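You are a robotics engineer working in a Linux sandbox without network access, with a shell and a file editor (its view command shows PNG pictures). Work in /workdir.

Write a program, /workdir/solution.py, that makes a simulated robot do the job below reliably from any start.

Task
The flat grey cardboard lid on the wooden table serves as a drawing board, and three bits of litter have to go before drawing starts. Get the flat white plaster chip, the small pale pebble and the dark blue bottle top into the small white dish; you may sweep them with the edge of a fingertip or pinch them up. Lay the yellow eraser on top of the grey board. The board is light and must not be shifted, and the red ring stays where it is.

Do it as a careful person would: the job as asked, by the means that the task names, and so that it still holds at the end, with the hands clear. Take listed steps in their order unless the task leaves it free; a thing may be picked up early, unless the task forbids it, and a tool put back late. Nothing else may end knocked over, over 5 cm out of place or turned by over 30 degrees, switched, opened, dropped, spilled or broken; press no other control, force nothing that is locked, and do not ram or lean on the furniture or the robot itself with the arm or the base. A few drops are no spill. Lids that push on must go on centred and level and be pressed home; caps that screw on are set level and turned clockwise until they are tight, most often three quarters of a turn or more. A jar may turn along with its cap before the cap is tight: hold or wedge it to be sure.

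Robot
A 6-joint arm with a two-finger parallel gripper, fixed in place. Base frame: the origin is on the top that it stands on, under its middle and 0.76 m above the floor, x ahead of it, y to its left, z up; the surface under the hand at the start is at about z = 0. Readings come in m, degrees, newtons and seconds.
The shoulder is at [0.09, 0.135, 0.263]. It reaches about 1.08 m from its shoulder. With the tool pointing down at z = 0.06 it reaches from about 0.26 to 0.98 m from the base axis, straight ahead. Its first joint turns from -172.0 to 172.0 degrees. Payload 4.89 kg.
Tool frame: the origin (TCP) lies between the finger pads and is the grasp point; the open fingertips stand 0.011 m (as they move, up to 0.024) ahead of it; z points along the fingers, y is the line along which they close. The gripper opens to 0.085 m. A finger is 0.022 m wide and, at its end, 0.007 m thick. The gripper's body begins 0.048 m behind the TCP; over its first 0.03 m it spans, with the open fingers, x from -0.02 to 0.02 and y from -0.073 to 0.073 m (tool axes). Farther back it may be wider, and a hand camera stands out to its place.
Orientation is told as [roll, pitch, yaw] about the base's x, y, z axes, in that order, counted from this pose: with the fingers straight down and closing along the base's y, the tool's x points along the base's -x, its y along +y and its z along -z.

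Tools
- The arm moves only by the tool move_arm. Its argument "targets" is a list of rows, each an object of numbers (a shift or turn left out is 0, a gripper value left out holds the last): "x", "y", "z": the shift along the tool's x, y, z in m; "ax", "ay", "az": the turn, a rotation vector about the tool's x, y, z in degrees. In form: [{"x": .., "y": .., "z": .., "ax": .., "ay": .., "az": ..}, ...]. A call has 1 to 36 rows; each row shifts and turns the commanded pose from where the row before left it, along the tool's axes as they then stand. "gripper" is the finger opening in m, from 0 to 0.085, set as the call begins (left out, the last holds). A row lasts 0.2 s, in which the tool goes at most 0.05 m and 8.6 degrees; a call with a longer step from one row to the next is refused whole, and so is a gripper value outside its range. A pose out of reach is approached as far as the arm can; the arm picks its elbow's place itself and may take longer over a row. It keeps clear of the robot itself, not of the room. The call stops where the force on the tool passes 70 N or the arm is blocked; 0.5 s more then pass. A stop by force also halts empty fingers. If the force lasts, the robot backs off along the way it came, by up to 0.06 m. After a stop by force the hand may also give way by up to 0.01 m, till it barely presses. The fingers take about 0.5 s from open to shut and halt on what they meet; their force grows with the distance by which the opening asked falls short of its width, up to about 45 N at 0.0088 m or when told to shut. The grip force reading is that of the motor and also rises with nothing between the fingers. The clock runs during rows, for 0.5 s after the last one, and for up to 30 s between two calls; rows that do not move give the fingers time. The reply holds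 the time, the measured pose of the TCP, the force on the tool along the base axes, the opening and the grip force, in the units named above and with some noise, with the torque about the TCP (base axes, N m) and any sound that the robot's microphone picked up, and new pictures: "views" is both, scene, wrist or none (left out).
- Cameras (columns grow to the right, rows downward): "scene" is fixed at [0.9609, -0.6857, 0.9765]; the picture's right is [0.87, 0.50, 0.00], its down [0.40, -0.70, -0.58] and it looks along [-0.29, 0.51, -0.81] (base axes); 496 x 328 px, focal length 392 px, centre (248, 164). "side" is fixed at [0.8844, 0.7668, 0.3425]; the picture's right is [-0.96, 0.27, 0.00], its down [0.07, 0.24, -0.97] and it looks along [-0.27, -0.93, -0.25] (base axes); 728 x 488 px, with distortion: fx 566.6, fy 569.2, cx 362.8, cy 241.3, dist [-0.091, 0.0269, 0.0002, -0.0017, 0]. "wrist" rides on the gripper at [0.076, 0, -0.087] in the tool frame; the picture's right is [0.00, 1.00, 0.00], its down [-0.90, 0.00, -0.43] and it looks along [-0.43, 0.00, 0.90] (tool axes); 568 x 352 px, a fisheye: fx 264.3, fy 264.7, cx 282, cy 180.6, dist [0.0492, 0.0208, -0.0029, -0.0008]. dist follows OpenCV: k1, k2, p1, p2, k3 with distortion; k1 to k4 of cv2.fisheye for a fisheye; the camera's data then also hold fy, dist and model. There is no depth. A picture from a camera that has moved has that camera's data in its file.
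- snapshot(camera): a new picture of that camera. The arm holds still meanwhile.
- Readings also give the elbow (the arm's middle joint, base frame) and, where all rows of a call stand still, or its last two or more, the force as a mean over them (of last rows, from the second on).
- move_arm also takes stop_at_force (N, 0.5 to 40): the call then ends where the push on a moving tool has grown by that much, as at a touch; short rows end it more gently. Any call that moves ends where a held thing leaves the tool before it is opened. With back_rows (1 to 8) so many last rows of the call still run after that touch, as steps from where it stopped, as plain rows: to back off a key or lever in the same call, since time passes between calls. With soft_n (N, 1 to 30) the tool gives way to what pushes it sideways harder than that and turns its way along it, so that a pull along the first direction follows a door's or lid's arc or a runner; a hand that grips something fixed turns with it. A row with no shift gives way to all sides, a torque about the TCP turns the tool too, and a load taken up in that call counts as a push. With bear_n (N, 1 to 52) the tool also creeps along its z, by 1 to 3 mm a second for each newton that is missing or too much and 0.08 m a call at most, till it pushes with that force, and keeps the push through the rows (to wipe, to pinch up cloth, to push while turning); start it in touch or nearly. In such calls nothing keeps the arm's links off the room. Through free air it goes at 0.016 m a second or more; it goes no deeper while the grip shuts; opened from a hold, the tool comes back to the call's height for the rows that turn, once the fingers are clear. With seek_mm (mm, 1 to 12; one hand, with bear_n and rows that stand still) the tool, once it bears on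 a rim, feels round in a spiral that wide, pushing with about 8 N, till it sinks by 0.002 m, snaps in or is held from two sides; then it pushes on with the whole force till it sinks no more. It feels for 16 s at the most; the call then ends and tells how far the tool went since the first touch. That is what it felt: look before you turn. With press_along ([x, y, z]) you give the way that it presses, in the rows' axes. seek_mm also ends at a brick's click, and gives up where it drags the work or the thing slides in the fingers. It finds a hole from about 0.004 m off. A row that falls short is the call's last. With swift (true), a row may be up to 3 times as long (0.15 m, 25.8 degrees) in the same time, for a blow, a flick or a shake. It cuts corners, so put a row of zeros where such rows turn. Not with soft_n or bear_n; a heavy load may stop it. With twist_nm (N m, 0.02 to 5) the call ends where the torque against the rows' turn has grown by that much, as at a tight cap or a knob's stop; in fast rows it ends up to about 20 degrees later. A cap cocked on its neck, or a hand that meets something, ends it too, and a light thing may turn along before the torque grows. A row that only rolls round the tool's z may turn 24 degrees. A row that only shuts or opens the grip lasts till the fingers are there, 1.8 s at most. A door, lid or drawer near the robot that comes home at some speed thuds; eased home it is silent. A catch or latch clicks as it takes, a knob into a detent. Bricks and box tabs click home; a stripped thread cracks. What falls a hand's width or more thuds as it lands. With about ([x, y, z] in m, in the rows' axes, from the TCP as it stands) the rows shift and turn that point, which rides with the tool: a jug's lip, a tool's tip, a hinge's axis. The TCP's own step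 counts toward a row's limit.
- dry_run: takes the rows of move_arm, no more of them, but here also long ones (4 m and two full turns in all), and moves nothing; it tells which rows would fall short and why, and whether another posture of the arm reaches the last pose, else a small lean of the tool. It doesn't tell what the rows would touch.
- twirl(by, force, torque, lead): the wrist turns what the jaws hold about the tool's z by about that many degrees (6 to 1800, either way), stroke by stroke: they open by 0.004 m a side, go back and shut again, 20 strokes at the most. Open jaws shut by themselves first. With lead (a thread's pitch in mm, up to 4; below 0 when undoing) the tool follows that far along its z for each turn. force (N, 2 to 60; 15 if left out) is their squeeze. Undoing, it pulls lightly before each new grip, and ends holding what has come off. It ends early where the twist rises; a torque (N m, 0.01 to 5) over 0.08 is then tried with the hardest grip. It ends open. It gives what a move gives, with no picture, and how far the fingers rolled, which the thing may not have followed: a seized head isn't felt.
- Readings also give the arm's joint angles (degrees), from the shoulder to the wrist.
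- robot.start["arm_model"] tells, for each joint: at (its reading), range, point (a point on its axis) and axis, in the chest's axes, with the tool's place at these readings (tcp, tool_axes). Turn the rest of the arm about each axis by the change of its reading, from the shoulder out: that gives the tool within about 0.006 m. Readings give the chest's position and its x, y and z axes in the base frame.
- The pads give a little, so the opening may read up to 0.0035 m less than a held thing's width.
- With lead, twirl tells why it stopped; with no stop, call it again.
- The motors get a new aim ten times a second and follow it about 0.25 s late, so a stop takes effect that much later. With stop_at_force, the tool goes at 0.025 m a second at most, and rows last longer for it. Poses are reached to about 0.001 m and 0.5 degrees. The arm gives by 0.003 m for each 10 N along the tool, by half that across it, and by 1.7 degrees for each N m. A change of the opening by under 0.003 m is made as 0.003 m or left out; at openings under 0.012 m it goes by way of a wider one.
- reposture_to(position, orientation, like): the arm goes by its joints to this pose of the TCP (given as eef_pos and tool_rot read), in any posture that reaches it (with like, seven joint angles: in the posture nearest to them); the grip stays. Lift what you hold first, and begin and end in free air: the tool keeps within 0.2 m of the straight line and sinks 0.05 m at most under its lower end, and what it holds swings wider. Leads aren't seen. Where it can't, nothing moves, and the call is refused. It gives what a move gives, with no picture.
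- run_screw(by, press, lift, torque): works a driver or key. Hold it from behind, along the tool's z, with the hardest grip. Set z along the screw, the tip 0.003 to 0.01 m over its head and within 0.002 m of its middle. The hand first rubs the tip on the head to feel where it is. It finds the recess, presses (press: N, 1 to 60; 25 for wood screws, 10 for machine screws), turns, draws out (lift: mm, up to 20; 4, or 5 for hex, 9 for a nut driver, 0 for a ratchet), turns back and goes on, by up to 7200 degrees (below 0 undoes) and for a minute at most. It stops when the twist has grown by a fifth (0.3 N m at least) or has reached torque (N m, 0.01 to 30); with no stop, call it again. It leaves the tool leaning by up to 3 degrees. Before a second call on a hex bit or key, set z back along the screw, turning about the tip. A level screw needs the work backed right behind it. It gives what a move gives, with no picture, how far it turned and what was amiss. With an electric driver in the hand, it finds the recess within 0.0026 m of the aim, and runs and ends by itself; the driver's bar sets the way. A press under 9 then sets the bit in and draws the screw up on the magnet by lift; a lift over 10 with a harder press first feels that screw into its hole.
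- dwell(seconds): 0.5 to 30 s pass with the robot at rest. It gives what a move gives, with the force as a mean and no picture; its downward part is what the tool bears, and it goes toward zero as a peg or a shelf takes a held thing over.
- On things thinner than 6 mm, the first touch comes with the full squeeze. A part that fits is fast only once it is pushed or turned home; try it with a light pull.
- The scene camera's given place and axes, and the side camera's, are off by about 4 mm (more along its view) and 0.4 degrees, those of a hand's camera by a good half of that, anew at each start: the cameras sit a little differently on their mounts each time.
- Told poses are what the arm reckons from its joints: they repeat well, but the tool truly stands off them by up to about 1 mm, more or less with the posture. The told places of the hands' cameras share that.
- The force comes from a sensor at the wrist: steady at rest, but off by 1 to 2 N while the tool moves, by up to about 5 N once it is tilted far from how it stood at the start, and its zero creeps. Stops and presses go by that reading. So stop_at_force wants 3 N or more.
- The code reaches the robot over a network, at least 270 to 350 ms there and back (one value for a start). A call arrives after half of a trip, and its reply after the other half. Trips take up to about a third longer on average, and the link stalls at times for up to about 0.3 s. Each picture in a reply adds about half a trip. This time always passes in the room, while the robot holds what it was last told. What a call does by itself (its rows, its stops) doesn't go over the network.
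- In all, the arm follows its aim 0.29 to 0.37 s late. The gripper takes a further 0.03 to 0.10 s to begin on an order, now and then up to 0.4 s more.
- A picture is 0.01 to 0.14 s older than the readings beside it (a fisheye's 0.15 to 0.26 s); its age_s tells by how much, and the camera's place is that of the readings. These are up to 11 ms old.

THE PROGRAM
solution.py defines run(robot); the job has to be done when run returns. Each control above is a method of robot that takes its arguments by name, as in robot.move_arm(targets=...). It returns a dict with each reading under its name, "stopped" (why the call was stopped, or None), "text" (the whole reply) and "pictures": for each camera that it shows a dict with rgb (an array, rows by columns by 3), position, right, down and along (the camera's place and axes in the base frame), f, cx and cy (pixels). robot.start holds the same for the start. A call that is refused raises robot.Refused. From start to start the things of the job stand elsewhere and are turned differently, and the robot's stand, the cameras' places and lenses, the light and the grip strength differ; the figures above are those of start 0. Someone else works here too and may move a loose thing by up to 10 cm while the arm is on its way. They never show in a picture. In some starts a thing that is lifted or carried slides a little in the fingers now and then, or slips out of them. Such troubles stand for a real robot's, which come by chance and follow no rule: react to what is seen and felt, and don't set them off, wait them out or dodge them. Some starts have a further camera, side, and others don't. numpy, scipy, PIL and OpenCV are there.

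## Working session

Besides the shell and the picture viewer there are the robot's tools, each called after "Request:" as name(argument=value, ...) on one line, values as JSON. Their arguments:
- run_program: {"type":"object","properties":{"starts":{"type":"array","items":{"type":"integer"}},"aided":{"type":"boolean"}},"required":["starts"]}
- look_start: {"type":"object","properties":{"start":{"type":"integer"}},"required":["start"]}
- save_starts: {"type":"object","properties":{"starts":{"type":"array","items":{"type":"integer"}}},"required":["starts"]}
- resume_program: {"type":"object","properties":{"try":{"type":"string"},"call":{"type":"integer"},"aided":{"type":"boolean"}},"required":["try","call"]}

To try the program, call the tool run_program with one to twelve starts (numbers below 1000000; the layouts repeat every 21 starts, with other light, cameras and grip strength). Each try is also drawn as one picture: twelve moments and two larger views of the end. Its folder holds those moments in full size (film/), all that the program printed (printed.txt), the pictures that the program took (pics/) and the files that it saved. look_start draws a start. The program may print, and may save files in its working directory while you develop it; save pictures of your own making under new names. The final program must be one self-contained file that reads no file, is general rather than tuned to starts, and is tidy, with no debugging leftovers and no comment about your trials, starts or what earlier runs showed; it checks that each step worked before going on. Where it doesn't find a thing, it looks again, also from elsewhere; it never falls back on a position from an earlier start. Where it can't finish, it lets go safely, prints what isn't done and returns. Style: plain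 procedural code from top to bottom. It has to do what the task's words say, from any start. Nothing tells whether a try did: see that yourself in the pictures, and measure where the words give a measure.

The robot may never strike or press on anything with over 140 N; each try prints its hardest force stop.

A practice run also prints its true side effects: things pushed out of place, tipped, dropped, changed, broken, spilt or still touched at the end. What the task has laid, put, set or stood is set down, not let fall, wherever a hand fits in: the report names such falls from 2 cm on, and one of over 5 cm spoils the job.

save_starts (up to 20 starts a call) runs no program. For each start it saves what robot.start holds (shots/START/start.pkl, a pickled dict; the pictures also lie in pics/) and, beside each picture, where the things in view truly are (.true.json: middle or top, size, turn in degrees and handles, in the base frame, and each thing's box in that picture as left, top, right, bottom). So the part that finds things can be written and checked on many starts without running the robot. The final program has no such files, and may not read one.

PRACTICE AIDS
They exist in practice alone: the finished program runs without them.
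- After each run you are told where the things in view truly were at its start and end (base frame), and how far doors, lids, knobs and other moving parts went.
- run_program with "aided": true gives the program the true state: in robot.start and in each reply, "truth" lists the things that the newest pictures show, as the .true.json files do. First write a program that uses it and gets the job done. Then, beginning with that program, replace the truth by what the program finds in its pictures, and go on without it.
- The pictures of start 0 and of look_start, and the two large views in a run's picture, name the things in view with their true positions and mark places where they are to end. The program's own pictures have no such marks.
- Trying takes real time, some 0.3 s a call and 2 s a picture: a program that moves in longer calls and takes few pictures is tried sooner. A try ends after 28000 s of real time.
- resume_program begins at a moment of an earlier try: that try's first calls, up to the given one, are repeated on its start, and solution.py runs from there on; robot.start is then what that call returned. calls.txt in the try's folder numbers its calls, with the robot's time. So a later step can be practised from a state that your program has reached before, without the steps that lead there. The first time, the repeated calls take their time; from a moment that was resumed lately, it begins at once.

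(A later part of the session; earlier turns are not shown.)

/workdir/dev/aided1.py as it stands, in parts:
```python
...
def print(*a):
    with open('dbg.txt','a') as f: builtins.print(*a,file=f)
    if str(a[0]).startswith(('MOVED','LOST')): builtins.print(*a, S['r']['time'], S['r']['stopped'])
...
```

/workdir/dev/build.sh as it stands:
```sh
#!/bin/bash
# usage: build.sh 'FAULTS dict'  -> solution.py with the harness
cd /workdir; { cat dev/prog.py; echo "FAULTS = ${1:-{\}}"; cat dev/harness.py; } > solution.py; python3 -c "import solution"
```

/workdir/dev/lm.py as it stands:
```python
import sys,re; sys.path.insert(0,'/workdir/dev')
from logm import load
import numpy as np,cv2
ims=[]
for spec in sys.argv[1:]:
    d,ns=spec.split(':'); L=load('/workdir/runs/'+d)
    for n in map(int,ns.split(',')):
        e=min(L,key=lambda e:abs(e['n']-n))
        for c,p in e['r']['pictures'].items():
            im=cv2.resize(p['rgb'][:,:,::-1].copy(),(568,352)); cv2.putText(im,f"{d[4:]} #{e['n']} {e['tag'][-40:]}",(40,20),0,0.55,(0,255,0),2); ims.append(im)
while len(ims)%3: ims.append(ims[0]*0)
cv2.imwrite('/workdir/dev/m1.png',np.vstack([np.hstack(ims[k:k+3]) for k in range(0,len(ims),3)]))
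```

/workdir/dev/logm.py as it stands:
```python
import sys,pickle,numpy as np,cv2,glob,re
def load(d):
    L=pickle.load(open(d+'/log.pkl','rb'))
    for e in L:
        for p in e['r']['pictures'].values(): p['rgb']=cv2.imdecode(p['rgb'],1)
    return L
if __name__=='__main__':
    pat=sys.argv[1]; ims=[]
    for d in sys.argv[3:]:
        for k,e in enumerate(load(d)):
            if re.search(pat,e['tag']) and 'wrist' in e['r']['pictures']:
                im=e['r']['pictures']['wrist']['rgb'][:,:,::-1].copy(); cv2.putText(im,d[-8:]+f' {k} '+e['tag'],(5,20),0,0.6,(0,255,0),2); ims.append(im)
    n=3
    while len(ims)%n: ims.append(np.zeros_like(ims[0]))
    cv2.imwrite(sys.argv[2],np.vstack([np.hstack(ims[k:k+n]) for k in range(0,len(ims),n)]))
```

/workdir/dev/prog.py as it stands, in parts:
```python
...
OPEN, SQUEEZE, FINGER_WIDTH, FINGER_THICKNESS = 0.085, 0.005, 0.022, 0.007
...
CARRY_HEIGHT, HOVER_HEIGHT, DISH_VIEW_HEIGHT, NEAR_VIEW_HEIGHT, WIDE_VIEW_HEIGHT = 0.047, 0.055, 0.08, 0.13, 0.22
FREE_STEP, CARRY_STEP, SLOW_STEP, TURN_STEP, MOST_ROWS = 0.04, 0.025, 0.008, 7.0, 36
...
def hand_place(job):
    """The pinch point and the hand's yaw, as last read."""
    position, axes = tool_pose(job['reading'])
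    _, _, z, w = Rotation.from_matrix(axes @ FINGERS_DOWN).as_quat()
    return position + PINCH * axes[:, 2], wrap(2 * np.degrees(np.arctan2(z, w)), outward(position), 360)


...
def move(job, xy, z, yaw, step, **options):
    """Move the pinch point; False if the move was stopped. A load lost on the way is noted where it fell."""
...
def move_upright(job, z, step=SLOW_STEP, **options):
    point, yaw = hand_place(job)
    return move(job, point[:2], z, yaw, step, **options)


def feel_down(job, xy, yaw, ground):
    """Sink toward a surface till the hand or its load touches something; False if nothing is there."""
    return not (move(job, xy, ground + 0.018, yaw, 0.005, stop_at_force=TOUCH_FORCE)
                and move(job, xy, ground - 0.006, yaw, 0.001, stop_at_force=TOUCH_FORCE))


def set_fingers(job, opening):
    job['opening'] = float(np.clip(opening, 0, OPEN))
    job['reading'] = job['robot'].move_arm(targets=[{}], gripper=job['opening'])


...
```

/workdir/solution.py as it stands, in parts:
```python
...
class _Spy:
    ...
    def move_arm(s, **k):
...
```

```bash
cd /workdir && grep -v ' \. ' runs/014_start28/dbg.txt | cut -c1-230 | sed -n 60,200p
```

```text
  89.4 #45        sightings -> [<dish [ 0.431 -0.418] a0 g0.0 110x110 s0.913 err [ 0.2 -2. ] -13deg>]
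  89.4 #45      close_in -> <dish [ 0.431 -0.418] a0 g0.0 110x110 s0.913 err [ 0.2 -2. ] -13deg>
  89.4 #45      dish_contents -> [<plaster chip [ 0.425 -0.42 ] a30 g0.0 39x19 s0.054 err [-1.8 -1. ] -2deg>]
  89.4 #45    look_into_dish -> {'plaster chip'}
  89.4 #45  clear_away  pebble
  89.4 #45    close_in  <pebble [ 0.482 -0.238] a52 g0.028 27x15 s0.908 err [ 0.5 -0.2] 7deg>
  94.2 #47      sightings -> [<pebble [ 0.483 -0.239] a53 g0.028 29x15 s0.956 err [ 0.8 -1.4] 8deg>]
  96.2 #49      sightings -> [<pebble [ 0.483 -0.24 ] a53 g0.028 30x14 s0.956 err [ 0.8 -1.9] 8deg>]
  96.2 #49    close_in -> <pebble [ 0.483 -0.24 ] a53 g0.028 30x14 s0.956 err [ 0.8 -1.9] 8deg>
  96.2 #49    pick_up  <pebble [ 0.483 -0.24 ] a53 g0.028 30x14 s0.956 err [ 0.8 -1.9] 8deg>
  96.2 #49      plan_grasp -> [[ 0.4828 -0.2399] 53.3168 0.038 0.016]
 106.2 #52      feel_down -> True
 106.2 #52      fingertip_height -> 0.0278
 106.2 #52      fingertip_height -> 0.0263
 110.6 #55    pick_up -> True
 110.6 #55    put_in_dish 
 110.6 #55      close_in  <dish [ 0.431 -0.418] a0 g0.0 110x110 s0.913 err [ 0.2 -2. ] -13deg>
 110.6 #57        TRUTH pebble [0.483, -0.238, 0.049] -> [0.466, -0.346, 0.049] tilt 20
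 113.2 #57        TRUTH pebble [0.466, -0.346, 0.049] -> [0.45, -0.353, 0.004] tilt 168
 114.7 #57        INJECTED DROP pebble
 118.1 #60        sightings -> [<dish [ 0.431 -0.418] a0 g0.0 110x110 s0.902 err [ 0.2 -2. ] -13deg>]
 118.1 #60      close_in -> <dish [ 0.431 -0.418] a0 g0.0 110x110 s0.902 err [ 0.2 -2. ] -13deg>
 118.1 #60    close_in  <pebble [ 0.462 -0.374] a-15 g0.0 30x16 s0.000 err [ 11.9 -20.8] -18deg>
 120.7 #62      sightings -> [<pebble [ 0.451 -0.355] a177 g0.0 29x13 s0.903 err [ 0.9 -2.3] -6deg>]
 122.7 #64      sightings -> [<pebble [ 0.45  -0.355] a177 g0.0 30x13 s0.905 err [ 0.2 -2.5] -6deg>]
 122.7 #64    close_in -> <pebble [ 0.45  -0.355] a177 g0.0 30x13 s0.905 err [ 0.2 -2.5] -6deg>
 122.7 #64    pick_up  <pebble [ 0.45  -0.355] a177 g0.0 30x13 s0.905 err [ 0.2 -2.5] -6deg>
 122.7 #64      plan_grasp -> [[ 0.4506 -0.3465] -92.8664 0.052 0.03]
 135.1 #67      feel_down -> True
 135.1 #67      fingertip_height -> -0.0002
 135.1 #67      fingertip_height -> -0.0032
 137.9 #70      TRUTH pebble [0.449, -0.353, 0.004] -> [0.445, -0.354, 0.005] tilt 165
 144.6 #73    pick_up -> False
 144.6 #73    look_over_board 
 144.6 #73      close_in  <board [ 0.478 -0.162] a135 g0.0 275x220 s0.742 err [ 0.8 -2. ] 0deg>
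 151.8 #76        sightings -> [<board [ 0.478 -0.162] a135 g0.0 275x220 s0.765 err [ 0.8 -2. ] 0deg>]
 151.8 #76      close_in -> <board [ 0.478 -0.162] a135 g0.0 275x220 s0.765 err [ 0.8 -2. ] 0deg>
 151.8 #76    look_over_board -> [<bottle top [ 0.45  -0.133] a72 g0.028 34x31 s0.949 err [ 1.9 -1.6] 27deg>]
 151.8 #76    close_in  <pebble [ 0.45  -0.347] a-93 g0.0 30x16 s0.000 err [5.4 6.7] -90deg>
 158.0 #78      sightings -> [<pebble [ 0.446 -0.355] a167 g0.0 28x13 s0.892 err [ 0.9 -0.8] -10deg>]
 162.0 #80      sightings -> [<pebble [ 0.446 -0.356] a172 g0.0 30x12 s0.835 err [ 0.9 -1.5] -5deg>]
 162.0 #80    close_in -> <pebble [ 0.446 -0.356] a172 g0.0 30x12 s0.835 err [ 0.9 -1.5] -5deg>
 162.0 #80    pick_up  <pebble [ 0.446 -0.356] a172 g0.0 30x12 s0.835 err [ 0.9 -1.5] -5deg>
 162.0 #80      plan_grasp -> [[ 0.4471 -0.3466] -97.6898 0.052 0.03]
 174.6 #83      feel_down -> True
 174.6 #83      fingertip_height -> -0.0003
 174.6 #83      fingertip_height -> -0.0032
 181.6 #88      TRUTH pebble [0.443, -0.355, 0.006] -> [0.439, -0.351, 0.004] tilt 168
 183.3 #88    pick_up -> True
 183.3 #88    put_in_dish 
 183.3 #88      close_in  <dish [ 0.431 -0.418] a0 g0.0 110x110 s0.902 err [ 0.2 -2. ] -13deg>
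 189.0 #92        sightings -> [<dish [ 0.431 -0.418] a0 g0.0 110x110 s0.904 err [ 0.2 -2. ] -13deg>]
 189.0 #92      close_in -> <dish [ 0.431 -0.418] a0 g0.0 110x110 s0.904 err [ 0.2 -2. ] -13deg>
 189.0 #92    look_into_dish  [pebble]
 189.0 #92      close_in  <dish [ 0.431 -0.418] a0 g0.0 110x110 s0.904 err [ 0.2 -2. ] -13deg>
 190.8 #94        sightings -> [<dish [ 0.431 -0.418] a0 g0.0 110x110 s0.904 err [ 0.2 -2. ] -13deg>]
 190.8 #94      close_in -> <dish [ 0.431 -0.418] a0 g0.0 110x110 s0.904 err [ 0.2 -2. ] -13deg>
 190.8 #94      dish_contents -> [<plaster chip [ 0.425 -0.42 ] a30 g0.0 39x19 s0.052 err [-1.8 -1. ] -1deg>]
 195.3 #96      sightings -> [<dish [ 0.432 -0.419] a0 g0.0 110x110 s0.894 err [ 1.2 -3. ] -13deg>]
 195.3 #96      dish_contents -> [<plaster chip [ 0.426 -0.42 ] a30 g0.0 39x19 s0.053 err [-0.8 -1. ] -1deg>]
 202.3 #98      sightings -> [<dish [ 0.431 -0.417] a0 g0.0 110x110 s0.907 err [ 0.2 -1. ] -13deg>]
 202.3 #98      dish_contents -> [<plaster chip [ 0.425 -0.42 ] a30 g0.0 39x19 s0.056 err [-1.8 -1. ] -1deg>]
 202.3 #98    look_into_dish -> {'plaster chip'}
 202.3 #98    close_in  <pebble [ 0.451 -0.44 ] a-48 g0.0 30x16 s0.000 err [ 11.7 -89.5] -42deg>
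 206.7 #100      sightings -> [<pebble [ 0.44  -0.353] a173 g0.0 28x13 s0.907 err [ 0.6 -2.4] -1deg>]
 209.6 #102      sightings -> [<pebble [ 0.439 -0.353] a171 g0.0 30x13 s0.940 err [-0.2 -1.5] -3deg>]
 209.6 #102    close_in -> <pebble [ 0.439 -0.353] a171 g0.0 30x13 s0.940 err [-0.2 -1.5] -3deg>
 209.6 #102    pick_up  <pebble [ 0.439 -0.353] a171 g0.0 30x13 s0.940 err [-0.2 -1.5] -3deg>
 209.6 #102      plan_grasp -> [[ 0.4403 -0.3436] -99.2811 0.052 0.03]
 222.4 #105      feel_down -> True
 222.4 #105      fingertip_height -> -0.0002
 222.4 #105      fingertip_height -> -0.0031
 229.8 #111      TRUTH pebble [0.434, -0.351, 0.006] -> [0.429, -0.349, 0.004] tilt 168
 231.4 #111    pick_up -> False
 231.4 #111    look_over_board 
 231.4 #111      close_in  <board [ 0.478 -0.162] a135 g0.0 275x220 s0.765 err [ 0.8 -2. ] 0deg>
 238.2 #114        sightings -> [<board [ 0.478 -0.162] a135 g0.0 275x220 s0.763 err [ 0.8 -2. ] 0deg>]
 238.2 #114      close_in -> <board [ 0.478 -0.162] a135 g0.0 275x220 s0.763 err [ 0.8 -2. ] 0deg>
 238.2 #114    look_over_board -> [<bottle top [ 0.45  -0.132] a79 g0.028 33x31 s0.977 err [ 1.6 -1.4] 34deg>]
 238.2 #114    close_in  <pebble [ 0.439 -0.343] a-99 g0.0 30x16 s0.000 err [10.3  5.7] 89deg>
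 244.6 #116      sightings -> [<pebble [ 0.43 -0.35] a165 g0.0 28x14 s0.958 err [ 0.5 -0.9] -7deg>]
 248.6 #118      sightings -> [<pebble [ 0.429 -0.351] a168 g0.0 29x13 s0.909 err [ 0.3 -1.7] -4deg>]
 248.6 #118    close_in -> <pebble [ 0.429 -0.351] a168 g0.0 29x13 s0.909 err [ 0.3 -1.7] -4deg>
 248.6 #118    pick_up  <pebble [ 0.429 -0.351] a168 g0.0 29x13 s0.909 err [ 0.3 -1.7] -4deg>
 248.6 #118      plan_grasp -> [[ 0.4311 -0.3419] -101.5769 0.052 0.03]
 261.1 #121      feel_down -> True
 261.1 #121      fingertip_height -> -0.0001
 261.1 #121      fingertip_height -> -0.0031
 269.4 #126    pick_up -> False
 269.4 #126    look_over_board 
 269.4 #126      close_in  <board [ 0.478 -0.162] a135 g0.0 275x220 s0.763 err [ 0.8 -2. ] 0deg>
 276.4 #129        sightings -> [<board [ 0.478 -0.162] a135 g0.0 275x220 s0.759 err [ 0.8 -2. ] 0deg>]
 276.4 #129      close_in -> <board [ 0.478 -0.162] a135 g0.0 275x220 s0.759 err [ 0.8 -2. ] 0deg>
 276.4 #129    look_over_board -> [<bottle top [ 0.45  -0.133] a73 g0.028 33x31 s0.977 err [ 1.8 -1.5] 28deg>]
 276.4 #129    close_in  <pebble [ 0.43  -0.342] a-101 g0.0 30x16 s0.000 err [8.1 5.7] -89deg>
 282.8 #131      sightings -> [<pebble [ 0.422 -0.349] a160 g0.0 27x15 s0.940 err [ 0.4 -0.7] -8deg>]
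 286.9 #133      sightings -> [<pebble [ 0.422 -0.35 ] a163 g0.0 30x14 s0.950 err [-0.4 -1.9] -5deg>]
 286.9 #133    close_in -> <pebble [ 0.422 -0.35 ] a163 g0.0 30x14 s0.950 err [-0.4 -1.9] -5deg>
 286.9 #133    pick_up  <pebble [ 0.422 -0.35 ] a163 g0.0 30x14 s0.950 err [-0.4 -1.9] -5deg>
 286.9 #133      plan_grasp -> [[ 0.4242 -0.3413] -106.6091 0.052 0.03]
 299.7 #136      feel_down -> True
 299.7 #136      fingertip_height -> -0.0004
 299.7 #136      fingertip_height -> -0.0034
 307.0 #142      TRUTH pebble [0.418, -0.348, 0.005] -> [0.414, -0.346, 0.004] tilt 168
 308.5 #142    pick_up -> False
 308.5 #142    look_over_board 
 308.5 #142      close_in  <board [ 0.478 -0.162] a135 g0.0 275x220 s0.759 err [ 0.8 -2. ] 0deg>
 315.7 #145        sightings -> [<board [ 0.478 -0.162] a135 g0.0 275x220 s0.771 err [ 0.8 -2. ] 0deg>]
 315.7 #145      close_in -> <board [ 0.478 -0.162] a135 g0.0 275x220 s0.771 err [ 0.8 -2. ] 0deg>
 315.7 #145    look_over_board -> [<bottle top [ 0.45  -0.133] a80 g0.028 33x31 s0.966 err [ 2. -2.] 35deg>]
 315.7 #145  clear_away  bottle top
 315.7 #145    close_in  <bottle top [ 0.45  -0.133] a80 g0.028 33x31 s0.966 err [ 2. -2.] 35deg>
 319.9 #147      sightings -> [<bottle top [ 0.449 -0.133] a173 g0.028 33x31 s0.944 err [ 1.4 -2.1] -52deg>]
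 322.0 #149      sightings -> [<bottle top [ 0.449 -0.133] a171 g0.028 34x31 s0.873 err [ 1.  -2.2] -54deg>]
 322.0 #149    close_in -> <bottle top [ 0.449 -0.133] a171 g0.028 34x31 s0.873 err [ 1.  -2.2] -54deg>
 322.0 #149    pick_up  <bottle top [ 0.449 -0.133] a171 g0.028 34x31 s0.873 err [ 1.  -2.2] -54deg>
 322.0 #149      plan_grasp -> [[ 0.449  -0.1332] -18.9036 0.05 0.028]
 332.2 #152      feel_down -> True
 332.2 #152      fingertip_height -> 0.0275
 332.2 #152      fingertip_height -> 0.0248
 336.4 #155    pick_up -> True
 336.4 #155    put_in_dish 
 336.4 #155      close_in  <dish [ 0.431 -0.418] a0 g0.0 110x110 s0.904 err [ 0.2 -2. ] -13deg>
 336.4 #157        TRUTH bottle top [0.448, -0.132, 0.05] -> [0.45, -0.322, 0.049] tilt 0
 340.4 #157        INJECTED DROP bottle top
 343.2 #160        sightings -> [<dish [ 0.431 -0.418] a0 g0.0 110x110 s0.905 err [ 0.2 -2. ] -13deg>]
 343.2 #160      close_in -> <dish [ 0.431 -0.418] a0 g0.0 110x110 s0.905 err [ 0.2 -2. ] -13deg>
 343.2 #160    close_in  <bottle top [ 0.45 -0.37] a-42 g0.0 28x28 s0.000 err [ -0.4 -48.1] -64deg>
 345.4 #162      sightings -> [<bottle top [ 0.45  -0.323] a176 g0.0 28x27 s0.874 err [ 0.5 -1.1] -26deg>]
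 347.6 #164      sightings -> [<bottle top [ 0.45  -0.324] a161 g0.0 31x28 s0.857 err [-0.  -1.6] -41deg>]
 347.6 #164    close_in -> <bottle top [ 0.45  -0.324] a161 g0.0 31x28 s0.857 err [-0.  -1.6] -41deg>
 347.6 #164    pick_up  <bottle top [ 0.45  -0.324] a161 g0.0 31x28 s0.857 err [-0.  -1.6] -41deg>
 347.6 #164      plan_grasp -> [[ 0.45   -0.3236] 50.3176 0.05 0.028]
 360.0 #167      feel_down -> True
 360.0 #167      fingertip_height -> -0.0001
 360.0 #167      fingertip_height -> -0.0029
 365.1 #170    pick_up -> True
 365.1 #170    put_in_dish 
 365.1 #170      close_in  <dish [ 0.431 -0.418] a0 g0.0 110x110 s0.905 err [ 0.2 -2. ] -13deg>
 365.1 #171        TRUTH bottle top [0.451, -0.323, 0.049] -> [0.453, -0.44, 0.048] tilt 0
 369.1 #172        sightings -> [<dish [ 0.431 -0.418] a0 g0.0 110x110 s0.927 err [ 0.2 -2. ] -13deg>]
```

```bash
cd /workdir && grep -v ' \. ' runs/014_start24/dbg.txt | grep -E 'plan_grasp|pick_up|TRUTH|fingertip' | cut -c1-200 | head -70; echo; grep -v ' \. ' runs/014_start27/dbg.txt | grep -E 'plan_grasp|pick_up|TRUTH pebble|search' | cut -c1-200 | head -50; python3 dev/lm.py 014_start28:64,80,102 014_start27:60,64,70
```

```text
  27.2 #14    pick_up  <plaster chip [ 0.544 -0.428] a112 g0.028 38x20 s0.988 err [-1.  -1.7] -1deg>
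  27.2 #14      plan_grasp -> [[ 0.544  -0.4277] -67.5741 0.041 0.019]
  37.0 #17      fingertip_height -> 0.0276
  37.0 #17      fingertip_height -> 0.0258
  41.7 #20    pick_up -> True
  41.7 #22        TRUTH plaster chip [0.544, -0.427, 0.049] -> [0.604, -0.584, 0.049] tilt 0
  44.1 #22        TRUTH plaster chip [0.604, -0.584, 0.049] -> [0.581, -0.605, 0.003] tilt 0
  54.8 #29    pick_up  <plaster chip [ 0.581 -0.605] a-147 g0.0 39x19 s1.000 err [-0.1 -0.2] 0deg>
  54.8 #29      plan_grasp -> [[ 0.5858 -0.6127] -56.9599 0.061 0.039]
  67.4 #32      fingertip_height -> -0.0004
  69.7 #33    pick_up -> False
  80.0 #40    pick_up  <plaster chip [ 0.582 -0.604] a-148 g0.0 39x19 s0.932 err [0.6 0.6] -1deg>
  80.0 #40      plan_grasp -> [[ 0.5864 -0.6121] -58.2686 0.061 0.039]
  92.6 #43      fingertip_height -> -0.0004
  94.9 #44    pick_up -> False
 104.9 #51    pick_up  <plaster chip [ 0.582 -0.604] a-148 g0.0 38x19 s0.950 err [0.7 0.9] -1deg>
 104.9 #51      plan_grasp -> [[ 0.5864 -0.6117] -58.0974 0.061 0.039]
 117.7 #54      fingertip_height -> -0.0007
 117.7 #54      fingertip_height -> -0.0047
 122.8 #57    pick_up -> True
 122.8 #58        TRUTH plaster chip [0.581, -0.605, 0.05] -> [0.652, -0.712, 0.051] tilt 5
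 125.0 #60        TRUTH plaster chip [0.651, -0.712, 0.05] -> [0.622, -0.696, 0.05] tilt 0
 144.3 #71    pick_up  <pebble [ 0.574 -0.524] a129 g0.028 26x14 s0.891 err [-1.3  0.4] 16deg>
 144.3 #71      plan_grasp -> [[ 0.5737 -0.5236] -50.8565 0.038 0.016]
 153.9 #74      fingertip_height -> 0.0273
 153.9 #74      fingertip_height -> 0.0258
 158.6 #77    pick_up -> True
 158.6 #79        TRUTH pebble [0.574, -0.525, 0.05] -> [0.61, -0.612, 0.049] tilt 19
 160.3 #79        TRUTH pebble [0.61, -0.612, 0.049] -> [0.65, -0.604, 0.004] tilt 168
 168.6 #86    pick_up  <pebble [ 0.648 -0.604] a137 g0.0 23x15 s0.640 err [-2.1 -0.2] 1deg>
 168.6 #86      plan_grasp -> [[ 0.6479 -0.6042] -42.6306 0.038 0.016]
 178.8 #89      fingertip_height -> -0.0005
 178.8 #89      fingertip_height -> -0.002
 183.9 #92    pick_up -> True
 183.9 #93        TRUTH pebble [0.649, -0.605, 0.049] -> [0.655, -0.721, 0.049] tilt 168
 185.9 #95        TRUTH pebble [0.655, -0.721, 0.049] -> [0.654, -0.698, 0.049] tilt 166
 208.5 #106    pick_up  <bottle top [ 0.463 -0.518] a147 g0.028 34x30 s0.922 err [-0.7 -1.9] 34deg>
 208.5 #106      plan_grasp -> [[ 0.4633 -0.5179] -52.092 0.05 0.028]
 218.7 #109      fingertip_height -> 0.0274
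 218.7 #109      fingertip_height -> 0.0247
 223.2 #112    pick_up -> True
 223.2 #114        TRUTH bottle top [0.463, -0.517, 0.049] -> [0.575, -0.635, 0.048] tilt 0
 233.9 #121    pick_up  <bottle top [ 0.575 -0.638] a149 g0.0 31x28 s0.991 err [-1.  -1.4] 44deg>
 233.9 #121      plan_grasp -> [[ 0.575  -0.6384] -51.1075 0.05 0.028]
 244.5 #124      fingertip_height -> -0.0002
 244.5 #124      fingertip_height -> -0.0029
 249.8 #127    pick_up -> True
 249.8 #128        TRUTH bottle top [0.574, -0.638, 0.049] -> [0.655, -0.72, 0.05] tilt 5
 251.7 #130        TRUTH bottle top [0.655, -0.719, 0.05] -> [0.635, -0.679, 0.049] tilt 0
 279.9 #143    pick_up  <eraser [ 0.639 -0.049] a-138 g0.0 39x20 s0.984 err [-0.7  0. ] -2deg>
 279.9 #143      plan_grasp -> [[ 0.6393 -0.049 ] 42.3647 0.04 0.018]
 290.3 #146      fingertip_height -> -0.0004
 290.3 #146      fingertip_height -> -0.0021
 295.0 #149    pick_up -> True
 295.0 #151        TRUTH eraser [0.639, -0.048, 0.05] -> [0.573, -0.263, 0.05] tilt 1
 308.9 #158    pick_up  <eraser [ 0.574 -0.262] a176 g0.0 39x20 s0.986 err [-0.8 -0.4] -1deg>
 308.9 #158      plan_grasp -> [[ 0.5742 -0.2624] -3.6446 0.04 0.018]
 319.2 #161      fingertip_height -> -0.0003
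 319.2 #161      fingertip_height -> -0.0021
 323.9 #164    pick_up -> True
 323.9 #165        TRUTH eraser [0.575, -0.262, 0.05] -> [0.498, -0.502, 0.049] tilt 0

  28.7 #14    pick_up  <plaster chip [ 0.433 -0.263] a-137 g0.028 37x18 s0.973 err [-3.5 -2.4] -2deg>
  28.7 #14      plan_grasp -> [[ 0.4325 -0.2634] 42.9634 0.041 0.019]
  42.9 #20    pick_up -> True
  71.8 #35    pick_up  <plaster chip [ 0.5   -0.322] a55 g0.0 36x19 s0.977 err [-1.6 -3.6] 1deg>
  71.8 #35      plan_grasp -> [[ 0.4953 -0.329 ] 55.3749 0.027 0.019]
  79.0 #38    pick_up -> False
  87.8 #45    pick_up  <plaster chip [ 0.501 -0.321] a54 g0.0 37x19 s0.983 err [-1.5 -3.4] -0deg>
  87.8 #45      plan_grasp -> [[ 0.4952 -0.3287] 53.9063 0.027 0.019]
  95.1 #48    pick_up -> False
 103.9 #55    pick_up  <plaster chip [ 0.5   -0.321] a55 g0.0 37x19 s0.984 err [-1.6 -3.3] 1deg>
 103.9 #55      plan_grasp -> [[ 0.4981 -0.33  ] -105.1596 0.0337 0.0257]
 114.2 #58    pick_up -> False
 122.7 #65    pick_up  <plaster chip [ 0.502 -0.319] a53 g0.0 37x18 s0.835 err [-0.4 -0.7] -1deg>
 122.7 #65      plan_grasp -> [[ 0.5016 -0.3187] -36.6158 0.047 0.039]
 140.6 #71    pick_up -> True
 164.5 #85    pick_up  <pebble [ 0.356 -0.323] a54 g0.028 24x15 s0.749 err [0.1 1.7] 9deg>
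 164.5 #85      plan_grasp -> [[ 0.3561 -0.3233] -126.4232 0.038 0.016]
 179.2 #91    pick_up -> True
 179.2 #93        TRUTH pebble [0.355, -0.324, 0.049] -> [0.432, -0.376, 0.048] tilt 20
 181.4 #93        TRUTH pebble [0.432, -0.376, 0.048] -> [0.414, -0.386, 0.006] tilt 104
 209.5 #108    search  pebble
 280.4 #144    pick_up  <bottle top [ 0.321 -0.219] a157 g0.028 33x29 s0.930 err [-0.8 -0.8] -68deg>
 280.4 #144      plan_grasp -> [[ 0.3212 -0.2188] -39.9462 0.05 0.028]
 294.5 #150    pick_up -> True
 306.3 #159    pick_up  <bottle top [ 0.431 -0.342] a156 g0.028 33x29 s0.822 err [0.1 0.1] -72deg>
 306.3 #159      plan_grasp -> [[ 0.4311 -0.3419] -42.6541 0.05 0.028]
 321.0 #165    pick_up -> True
 348.4 #181    pick_up  <eraser [ 0.586 -0.025] a175 g0.0 38x19 s0.997 err [0.2 0.4] 0deg>
 348.4 #181      plan_grasp -> [[ 0.5862 -0.0246] -4.9296 0.04 0.018]
 364.2 #187    pick_up -> True
 378.9 #196    pick_up  <eraser [ 0.47 -0.13] a158 g0.0 37x19 s1.000 err [-0.3 -0. ] 1deg>
 378.9 #196      plan_grasp -> [[ 0.4697 -0.13  ] -22.2539 0.04 0.018]
 394.1 #202    pick_up -> True
 455.5 #230    search  pebble
 474.6 #241    search -> <pebble [ 0.412 -0.387] a-146 g0.0 22x8 s0.215 err [-1.8 -1.3] -50deg>
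 474.6 #241    pick_up  <pebble [ 0.412 -0.387] a-146 g0.0 22x8 s0.215 err [-1.8 -1.3] -50deg>
 474.6 #241      plan_grasp -> [[ 0.4156 -0.3923] -56.2518 0.038 0.03]
 483.0 #244    pick_up -> False
 493.0 #251    pick_up  <pebble [ 0.412 -0.388] a-148 g0.0 22x8 s0.234 err [-1.7 -1.6] -52deg>
 493.0 #251      plan_grasp -> [[ 0.4155 -0.3927] -57.6848 0.038 0.03]
 501.6 #254    pick_up -> False
 511.8 #261    pick_up  <pebble [ 0.412 -0.387] a-147 g0.0 22x8 s0.215 err [-1.8 -1.3] -51deg>
 511.8 #261      plan_grasp -> [[ 0.4155 -0.3924] -57.3088 0.038 0.03]
 520.1 #264    pick_up -> False
 530.1 #271    pick_up  <pebble [ 0.412 -0.387] a-147 g0.0 22x8 s0.203 err [-1.8 -1.3] -51deg>
 530.1 #271      plan_grasp -> [[ 0.4155 -0.3924] -57.3228 0.038 0.03]
 538.4 #274    pick_up -> False
 568.8 #289    search  pebble
```

View /workdir/dev/m1.png

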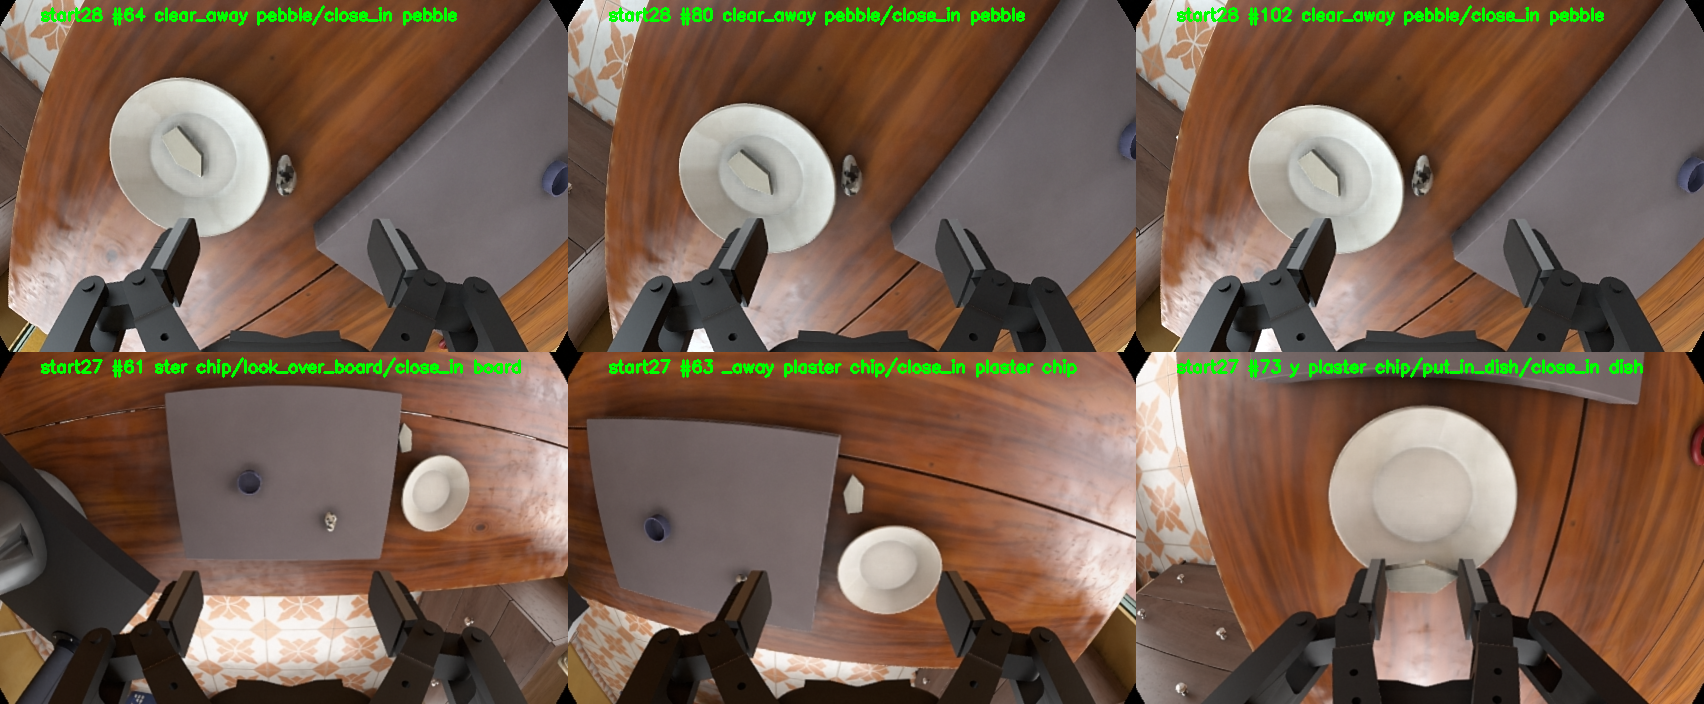

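```bash
cd /workdir && sed -i 's/and move(job, xy, ground - 0.006, yaw, 0.001, stop_at_force=TOUCH_FORCE))/and move(job, xy, ground - 0.011, yaw, 0.001, stop_at_force=TOUCH_FORCE))/' dev/prog.py && grep -n "ground - 0.011" dev/prog.py && dev/build.sh
```

```text
446:                and move(job, xy, ground - 0.011, yaw, 0.001, stop_at_force=TOUCH_FORCE))
```

Request:
run_program(starts=[200,201,202,203,204,205,206,207,208,209,210,211], aided=true)

```text
start 200: the program ran to its end; ended at 202 s after 95 calls; force stops 0; side effects: none; picture: runs/015_start200/film.png
truly, at the start (base frame, m): plaster chip middle [0.417, -0.059, 0.031], turned 168.0 degrees; trinket dish middle [0.773, 0.008, 0.012], turned -138.0 degrees; pebble middle [0.449, 0.038, 0.032], turned 168.0 degrees; bottle top middle [0.535, -0.032, 0.034], turned 168.0 degrees; eraser middle [0.499, 0.339, 0.005], turned 57.0 degrees; shoe box lid middle [0.496, -0.024, 0.014], turned 168.0 degrees; curtain ring middle [0.476, 0.29, 0.005], turned 0.0 degrees
truly, at the end (base frame, m): plaster chip middle [0.773, -0.005, 0.011], turned 91.0 degrees; trinket dish middle [0.773, 0.008, 0.012], turned -138.0 degrees; pebble middle [0.784, 0.02, 0.012], turned 142.0 degrees; bottle top middle [0.758, 0.02, 0.014], turned 142.0 degrees; eraser middle [0.496, -0.024, 0.033], turned -93.0 degrees; shoe box lid middle [0.496, -0.024, 0.014], turned 168.0 degrees; curtain ring middle [0.476, 0.29, 0.005], turned 0.0 degrees
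Done: the litter is in the dish and the eraser lies on the board.
t 201.5 calls 95 cpu 9

start 201: the program ran to its end; ended at 205 s after 95 calls; force stops 0; side effects: none; picture: runs/015_start201/film.png
truly, at the start (base frame, m): plaster chip middle [0.442, -0.491, 0.031], turned 155.0 degrees; trinket dish middle [0.652, -0.109, 0.012], turned 45.0 degrees; pebble middle [0.495, -0.403, 0.032], turned 155.0 degrees; bottle top middle [0.563, -0.492, 0.034], turned 155.0 degrees; eraser middle [0.287, -0.512, 0.005], turned 55.0 degrees; shoe box lid middle [0.527, -0.475, 0.014], turned 155.0 degrees
truly, at the end (base frame, m): plaster chip middle [0.652, -0.123, 0.011], turned -100.0 degrees; trinket dish middle [0.652, -0.109, 0.012], turned 45.0 degrees; pebble middle [0.665, -0.101, 0.012], turned -48.0 degrees; bottle top middle [0.639, -0.094, 0.014], turned 156.0 degrees; eraser middle [0.527, -0.476, 0.033], turned 44.0 degrees; shoe box lid middle [0.527, -0.475, 0.014], turned 155.0 degrees
Done: the litter is in the dish and the eraser lies on the board.
t 205.3 calls 95 cpu 9

start 202: the program ran to its end; ended at 198 s after 95 calls; force stops 0; side effects: none; picture: runs/015_start202/film.png
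truly, at the start (base frame, m): plaster chip middle [0.676, -0.637, 0.031], turned -76.0 degrees; trinket dish middle [0.715, -0.194, 0.012], turned 27.0 degrees; pebble middle [0.575, -0.65, 0.032], turned -76.0 degrees; bottle top middle [0.601, -0.542, 0.034], turned -76.0 degrees; eraser middle [0.264, -0.572, 0.005], turned 123.0 degrees; shoe box lid middle [0.61, -0.581, 0.014], turned -76.0 degrees; curtain ring middle [0.36, -0.384, 0.005], turned 90.0 degrees
truly, at the end (base frame, m): plaster chip middle [0.712, -0.207, 0.011], turned -109.0 degrees; trinket dish middle [0.715, -0.194, 0.012], turned 27.0 degrees; pebble middle [0.728, -0.186, 0.012], turned -49.0 degrees; bottle top middle [0.702, -0.178, 0.014], turned -83.0 degrees; eraser middle [0.607, -0.579, 0.033], turned 43.0 degrees; shoe box lid middle [0.61, -0.581, 0.014], turned -76.0 degrees; curtain ring middle [0.36, -0.384, 0.005], turned 90.0 degrees
Done: the litter is in the dish and the eraser lies on the board.
t 198.3 calls 95 cpu 9

start 203: the program ran to its end; ended at 193 s after 95 calls; force stops 0; side effects: none; picture: runs/015_start203/film.png
truly, at the start (base frame, m): plaster chip middle [0.376, -0.479, 0.031], turned 146.0 degrees; trinket dish middle [0.267, -0.264, 0.012], turned -22.0 degrees; pebble middle [0.442, -0.401, 0.032], turned 146.0 degrees; bottle top middle [0.496, -0.499, 0.034], turned 146.0 degrees; eraser middle [-0.001, -0.632, 0.005], turned 46.0 degrees; shoe box lid middle [0.462, -0.477, 0.014], turned 146.0 degrees; curtain ring middle [0.053, -0.463, 0.005], turned 135.0 degrees
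truly, at the end (base frame, m): plaster chip middle [0.259, -0.275, 0.011], turned -139.0 degrees; trinket dish middle [0.267, -0.264, 0.012], turned -22.0 degrees; pebble middle [0.283, -0.267, 0.012], turned -90.0 degrees; bottle top middle [0.267, -0.244, 0.014], turned 106.0 degrees; eraser middle [0.462, -0.478, 0.033], turned 40.0 degrees; shoe box lid middle [0.462, -0.477, 0.014], turned 146.0 degrees
Done: the litter is in the dish and the eraser lies on the board.
t 192.5 calls 95 cpu 9

start 204: the program ran to its end; ended at 200 s after 95 calls; force stops 0; side effects: none; picture: runs/015_start204/film.png
truly, at the start (base frame, m): plaster chip middle [0.459, -0.399, 0.031], turned 19.0 degrees; trinket dish middle [0.665, -0.369, 0.012], turned 86.0 degrees; pebble middle [0.48, -0.499, 0.032], turned 19.0 degrees; bottle top middle [0.37, -0.482, 0.034], turned 19.0 degrees; eraser middle [0.638, 0.021, 0.005], turned -31.0 degrees; shoe box lid middle [0.408, -0.469, 0.014], turned 19.0 degrees
truly, at the end (base frame, m): plaster chip middle [0.659, -0.38, 0.011], turned 59.0 degrees; trinket dish middle [0.665, -0.369, 0.012], turned 86.0 degrees; pebble middle [0.683, -0.364, 0.012], turned 108.0 degrees; bottle top middle [0.66, -0.35, 0.014], turned 9.0 degrees; eraser middle [0.409, -0.467, 0.033], turned -143.0 degrees; shoe box lid middle [0.408, -0.469, 0.014], turned 19.0 degrees
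Done: the litter is in the dish and the eraser lies on the board.
t 199.7 calls 95 cpu 9

start 205: the program ran to its end; ended at 203 s after 95 calls; force stops 0; side effects: none; picture: runs/015_start205/film.png
truly, at the start (base frame, m): plaster chip middle [0.323, -0.447, 0.031], turned 23.0 degrees; trinket dish middle [0.706, -0.583, 0.012], turned -143.0 degrees; pebble middle [0.352, -0.545, 0.032], turned 23.0 degrees; bottle top middle [0.241, -0.537, 0.034], turned 23.0 degrees; eraser middle [0.477, -0.222, 0.005], turned 31.0 degrees; shoe box lid middle [0.278, -0.521, 0.014], turned 23.0 degrees
truly, at the end (base frame, m): plaster chip middle [0.695, -0.59, 0.011], turned 48.0 degrees; trinket dish middle [0.706, -0.583, 0.012], turned -143.0 degrees; pebble middle [0.721, -0.581, 0.012], turned 100.0 degrees; bottle top middle [0.702, -0.563, 0.014], turned 21.0 degrees; eraser middle [0.276, -0.519, 0.033], turned 23.0 degrees; shoe box lid middle [0.278, -0.521, 0.014], turned 23.0 degrees
Done: the litter is in the dish and the eraser lies on the board.
t 202.8 calls 95 cpu 9

start 206: the program ran to its end; ended at 208 s after 95 calls; force stops 0; side effects: none; picture: runs/015_start206/film.png
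truly, at the start (base frame, m): plaster chip middle [0.602, -0.671, 0.031], turned -110.0 degrees; trinket dish middle [0.607, -0.051, 0.012], turned 46.0 degrees; pebble middle [0.51, -0.626, 0.032], turned -110.0 degrees; bottle top middle [0.592, -0.55, 0.034], turned -110.0 degrees; eraser middle [0.181, -0.542, 0.005], turned -38.0 degrees; shoe box lid middle [0.578, -0.588, 0.014], turned -110.0 degrees; curtain ring middle [0.31, -0.207, 0.005], turned 90.0 degrees
truly, at the end (base frame, m): plaster chip middle [0.608, -0.064, 0.011], turned -96.0 degrees; trinket dish middle [0.607, -0.051, 0.012], turned 46.0 degrees; pebble middle [0.616, -0.039, 0.012], turned -43.0 degrees; bottle top middle [0.589, -0.04, 0.014], turned -94.0 degrees; eraser middle [0.577, -0.586, 0.033], turned 42.0 degrees; shoe box lid middle [0.578, -0.588, 0.014], turned -110.0 degrees
Done: the litter is in the dish and the eraser lies on the board.
t 207.5 calls 95 cpu 10

start 207: the program ran to its end; ended at 200 s after 95 calls; force stops 0; side effects: none; picture: runs/015_start207/film.png
truly, at the start (base frame, m): plaster chip middle [0.319, -0.351, 0.031], turned 174.0 degrees; trinket dish middle [0.613, -0.672, 0.012], turned -22.0 degrees; pebble middle [0.341, -0.251, 0.032], turned 174.0 degrees; bottle top middle [0.434, -0.312, 0.034], turned 174.0 degrees; eraser middle [0.522, -0.031, 0.005], turned 12.0 degrees; shoe box lid middle [0.395, -0.308, 0.014], turned 174.0 degrees
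truly, at the end (base frame, m): plaster chip middle [0.599, -0.684, 0.011], turned -142.0 degrees; trinket dish middle [0.611, -0.674, 0.012], turned -23.0 degrees; pebble middle [0.623, -0.677, 0.012], turned -94.0 degrees; bottle top middle [0.612, -0.656, 0.014], turned 122.0 degrees; eraser middle [0.39, -0.307, 0.033], turned 47.0 degrees; shoe box lid middle [0.395, -0.308, 0.014], turned 174.0 degrees; curtain ring middle [0.675, -0.264, 0.005], turned -45.0 degrees
Done: the litter is in the dish and the eraser lies on the board.
t 199.6 calls 95 cpu 9

start 208: the program ran to its end; ended at 206 s after 95 calls; force stops 0; side effects: none; picture: runs/015_start208/film.png
truly, at the start (base frame, m): plaster chip middle [0.412, -0.299, 0.031], turned -56.0 degrees; trinket dish middle [0.675, -0.691, 0.012], turned -128.0 degrees; pebble middle [0.321, -0.347, 0.032], turned -56.0 degrees; bottle top middle [0.308, -0.236, 0.034], turned -56.0 degrees; eraser middle [0.43, -0.078, 0.005], turned 66.0 degrees; shoe box lid middle [0.33, -0.269, 0.014], turned -56.0 degrees
truly, at the end (base frame, m): plaster chip middle [0.669, -0.707, 0.011], turned -140.0 degrees; trinket dish middle [0.675, -0.691, 0.012], turned -128.0 degrees; pebble middle [0.693, -0.692, 0.012], turned -84.0 degrees; bottle top middle [0.673, -0.676, 0.014], turned -93.0 degrees; eraser middle [0.328, -0.271, 0.033], turned 44.0 degrees; shoe box lid middle [0.33, -0.27, 0.014], turned -56.0 degrees
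Done: the litter is in the dish and the eraser lies on the board.
t 206.1 calls 95 cpu 11

start 209: the program ran to its end; ended at 204 s after 95 calls; force stops 0; side effects: none; picture: runs/015_start209/film.png
truly, at the start (base frame, m): plaster chip middle [0.554, -0.29, 0.031], turned -27.0 degrees; trinket dish middle [0.596, -0.523, 0.012], turned -44.0 degrees; pebble middle [0.497, -0.375, 0.032], turned -27.0 degrees; bottle top middle [0.433, -0.284, 0.034], turned -27.0 degrees; eraser middle [0.647, 0.212, 0.005], turned 142.0 degrees; shoe box lid middle [0.468, -0.302, 0.014], turned -27.0 degrees
truly, at the end (base frame, m): plaster chip middle [0.588, -0.533, 0.011], turned 46.0 degrees; trinket dish middle [0.596, -0.523, 0.012], turned -44.0 degrees; pebble middle [0.614, -0.522, 0.012], turned 97.0 degrees; bottle top middle [0.593, -0.504, 0.014], turned -68.0 degrees; eraser middle [0.467, -0.299, 0.033], turned 54.0 degrees; shoe box lid middle [0.468, -0.302, 0.014], turned -27.0 degrees; curtain ring middle [0.713, -0.135, 0.005], turned -45.0 degrees
Done: the litter is in the dish and the eraser lies on the board.
t 204.3 calls 95 cpu 9

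start 210: the program ran to its end; ended at 207 s after 95 calls; force stops 0; side effects: none; picture: runs/015_start210/film.png
truly, at the start (base frame, m): plaster chip middle [0.834, 0.067, 0.031], turned 76.0 degrees; trinket dish middle [0.388, -0.142, 0.012], turned -163.0 degrees; pebble middle [0.93, 0.031, 0.032], turned 76.0 degrees; bottle top middle [0.856, -0.052, 0.034], turned 76.0 degrees; eraser middle [0.662, -0.502, 0.005], turned 34.0 degrees; shoe box lid middle [0.866, -0.013, 0.014], turned 76.0 degrees
truly, at the end (base frame, m): plaster chip middle [0.383, -0.154, 0.011], turned 68.0 degrees; trinket dish middle [0.388, -0.142, 0.012], turned -163.0 degrees; pebble middle [0.405, -0.135, 0.012], turned 114.0 degrees; bottle top middle [0.379, -0.126, 0.014], turned 16.0 degrees; eraser middle [0.865, -0.013, 0.033], turned 89.0 degrees; shoe box lid middle [0.866, -0.013, 0.014], turned 76.0 degrees
Done: the litter is in the dish and the eraser lies on the board.
t 206.3 calls 95 cpu 9

start 211: the program ran to its end; ended at 195 s after 95 calls; force stops 0; side effects: none; picture: runs/015_start211/film.png
truly, at the start (base frame, m): plaster chip middle [0.508, -0.268, 0.031], turned 33.0 degrees; trinket dish middle [0.909, -0.258, 0.012], turned -115.0 degrees; pebble middle [0.553, -0.36, 0.032], turned 33.0 degrees; bottle top middle [0.442, -0.371, 0.034], turned 33.0 degrees; eraser middle [0.509, 0.117, 0.005], turned 127.0 degrees; shoe box lid middle [0.476, -0.349, 0.014], turned 33.0 degrees; curtain ring middle [0.65, 0.047, 0.005], turned 0.0 degrees
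truly, at the end (base frame, m): plaster chip middle [0.903, -0.271, 0.011], turned 71.0 degrees; trinket dish middle [0.909, -0.258, 0.012], turned -115.0 degrees; pebble middle [0.924, -0.25, 0.012], turned 123.0 degrees; bottle top middle [0.898, -0.243, 0.014], turned 22.0 degrees; eraser middle [0.474, -0.348, 0.033], turned 50.0 degrees; shoe box lid middle [0.476, -0.349, 0.014], turned 33.0 degrees
Done: the litter is in the dish and the eraser lies on the board.
t 194.9 calls 95 cpu 9
```

```bash
cd /workdir && sed -n 60,68p runs/014_start28/calls.txt | cut -c1-150; cat dev/prog.py > solution.py; cat >> solution.py <<'E'

def run(robot):
    job = {'robot': robot, 'reading': robot.start, 'mount_error': np.zeros(3), 'opening': OPEN, 'load': None, 'known': {}, 'misses': [], 'picture': None}
    if 'eef_pos' not in robot.start: job['reading'] = robot.move_arm(targets=[{}])
    def tr(tag):
        r = robot.move_arm(targets=[{}], views='wrist'); job['reading'] = r
        print(tag, r['eef_pos'], r['wrist_force'], [(t['name'], t['centre'], t.get('tilt')) for t in r['truth'] if t['name'] in ('pebble', 'trinket dish')])
    tr('start')
    p = np.array([0.450, -0.351]); yaw = hand_place(job)[1]
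    move(job, p, HOVER_HEIGHT, yaw, SLOW_STEP, gripper=0.0)
    print(feel_down(job, p, yaw, 0.0), hand_place(job)); tr('touch')
    move(job, p + [0.005, 0.02], hand_place(job)[0][2], yaw, 0.004, bear_n=4); tr('dragged')
    move_upright(job, HOVER_HEIGHT); set_fingers(job, OPEN); tr('up')
E
```

```text
60 118.4 s snapshot
61 120.7 s move_arm
62 121.0 s snapshot
63 122.7 s move_arm
64 123.1 s snapshot
65 126.9 s move_arm
66 129.5 s move_arm
67 135.1 s move_arm
68 136.3 s move_arm
```

Request:
resume_program(try="014_start28", call=63, aided=true)

```text
start 28: the program ran to its end; ended at 141 s after 10 calls; force stops 0; side effects: none; picture: runs/016_start28/film.png
truly, at the start (base frame, m): plaster chip middle [0.562, -0.174, 0.031], turned -45.0 degrees; trinket dish middle [0.432, -0.415, 0.012], turned -77.0 degrees; pebble middle [0.482, -0.238, 0.032], turned -45.0 degrees; bottle top middle [0.448, -0.131, 0.034], turned -45.0 degrees; eraser middle [0.564, 0.036, 0.005], turned 159.0 degrees; shoe box lid middle [0.477, -0.16, 0.014], turned -45.0 degrees; curtain ring middle [0.717, -0.131, 0.005], turned -45.0 degrees
truly, at the end (base frame, m): plaster chip middle [0.427, -0.419, 0.011], turned -59.0 degrees; trinket dish middle [0.431, -0.416, 0.012], turned -77.0 degrees; pebble middle [0.449, -0.353, 0.004], turned 94.0 degrees; bottle top middle [0.448, -0.131, 0.034], turned -45.0 degrees; eraser middle [0.564, 0.036, 0.005], turned 159.0 degrees; shoe box lid middle [0.477, -0.16, 0.014], turned -45.0 degrees; curtain ring middle [0.717, -0.131, 0.005], turned -45.0 degrees
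start [0.4506, -0.3554, 0.0802] [-0.1, 0.0, 0.1] [('trinket dish', [0.431, -0.416, 0.012], 0), ('pebble', [0.45, -0.353, 0.004], 168)]
True (array([ 0.45075765, -0.35129763,  0.01010004]), np.float64(-3.200000000000017))
touch [0.4509, -0.3513, 0.0345] [-0.3, 0.3, 0.7] [('trinket dish', [0.431, -0.416, 0.012], 0), ('pebble', [0.45, -0.353, 0.004], 168)]
dragged [0.4552, -0.3316, 0.0311] [-0.3, 0.1, 0.1] [('trinket dish', [0.431, -0.416, 0.012], 0), ('pebble', [0.449, -0.353, 0.004], 168)]
up [0.455, -0.3311, 0.0794] [-0.2, 0.3, -0.4] [('trinket dish', [0.431, -0.416, 0.012], 0), ('pebble', [0.449, -0.353, 0.004], 168)]
```

```bash
cd /workdir && python3 - <<'E'
s=open('solution.py').read()
s=s.replace("    move(job, p + [0.005, 0.02], hand_place(job)[0][2], yaw, 0.004, bear_n=4); tr('dragged')",
"""    job['reading'] = robot.move_arm(targets=[{}] * 8, bear_n=4); tr('borne')
    for k in (1, 2, 3): move(job, p + k * np.array([0.002, 0.008]), hand_place(job)[0][2], yaw, 0.002, bear_n=4); tr('dragged')""")
open('solution.py','w').write(s)
E
```

```text
(no output)
```

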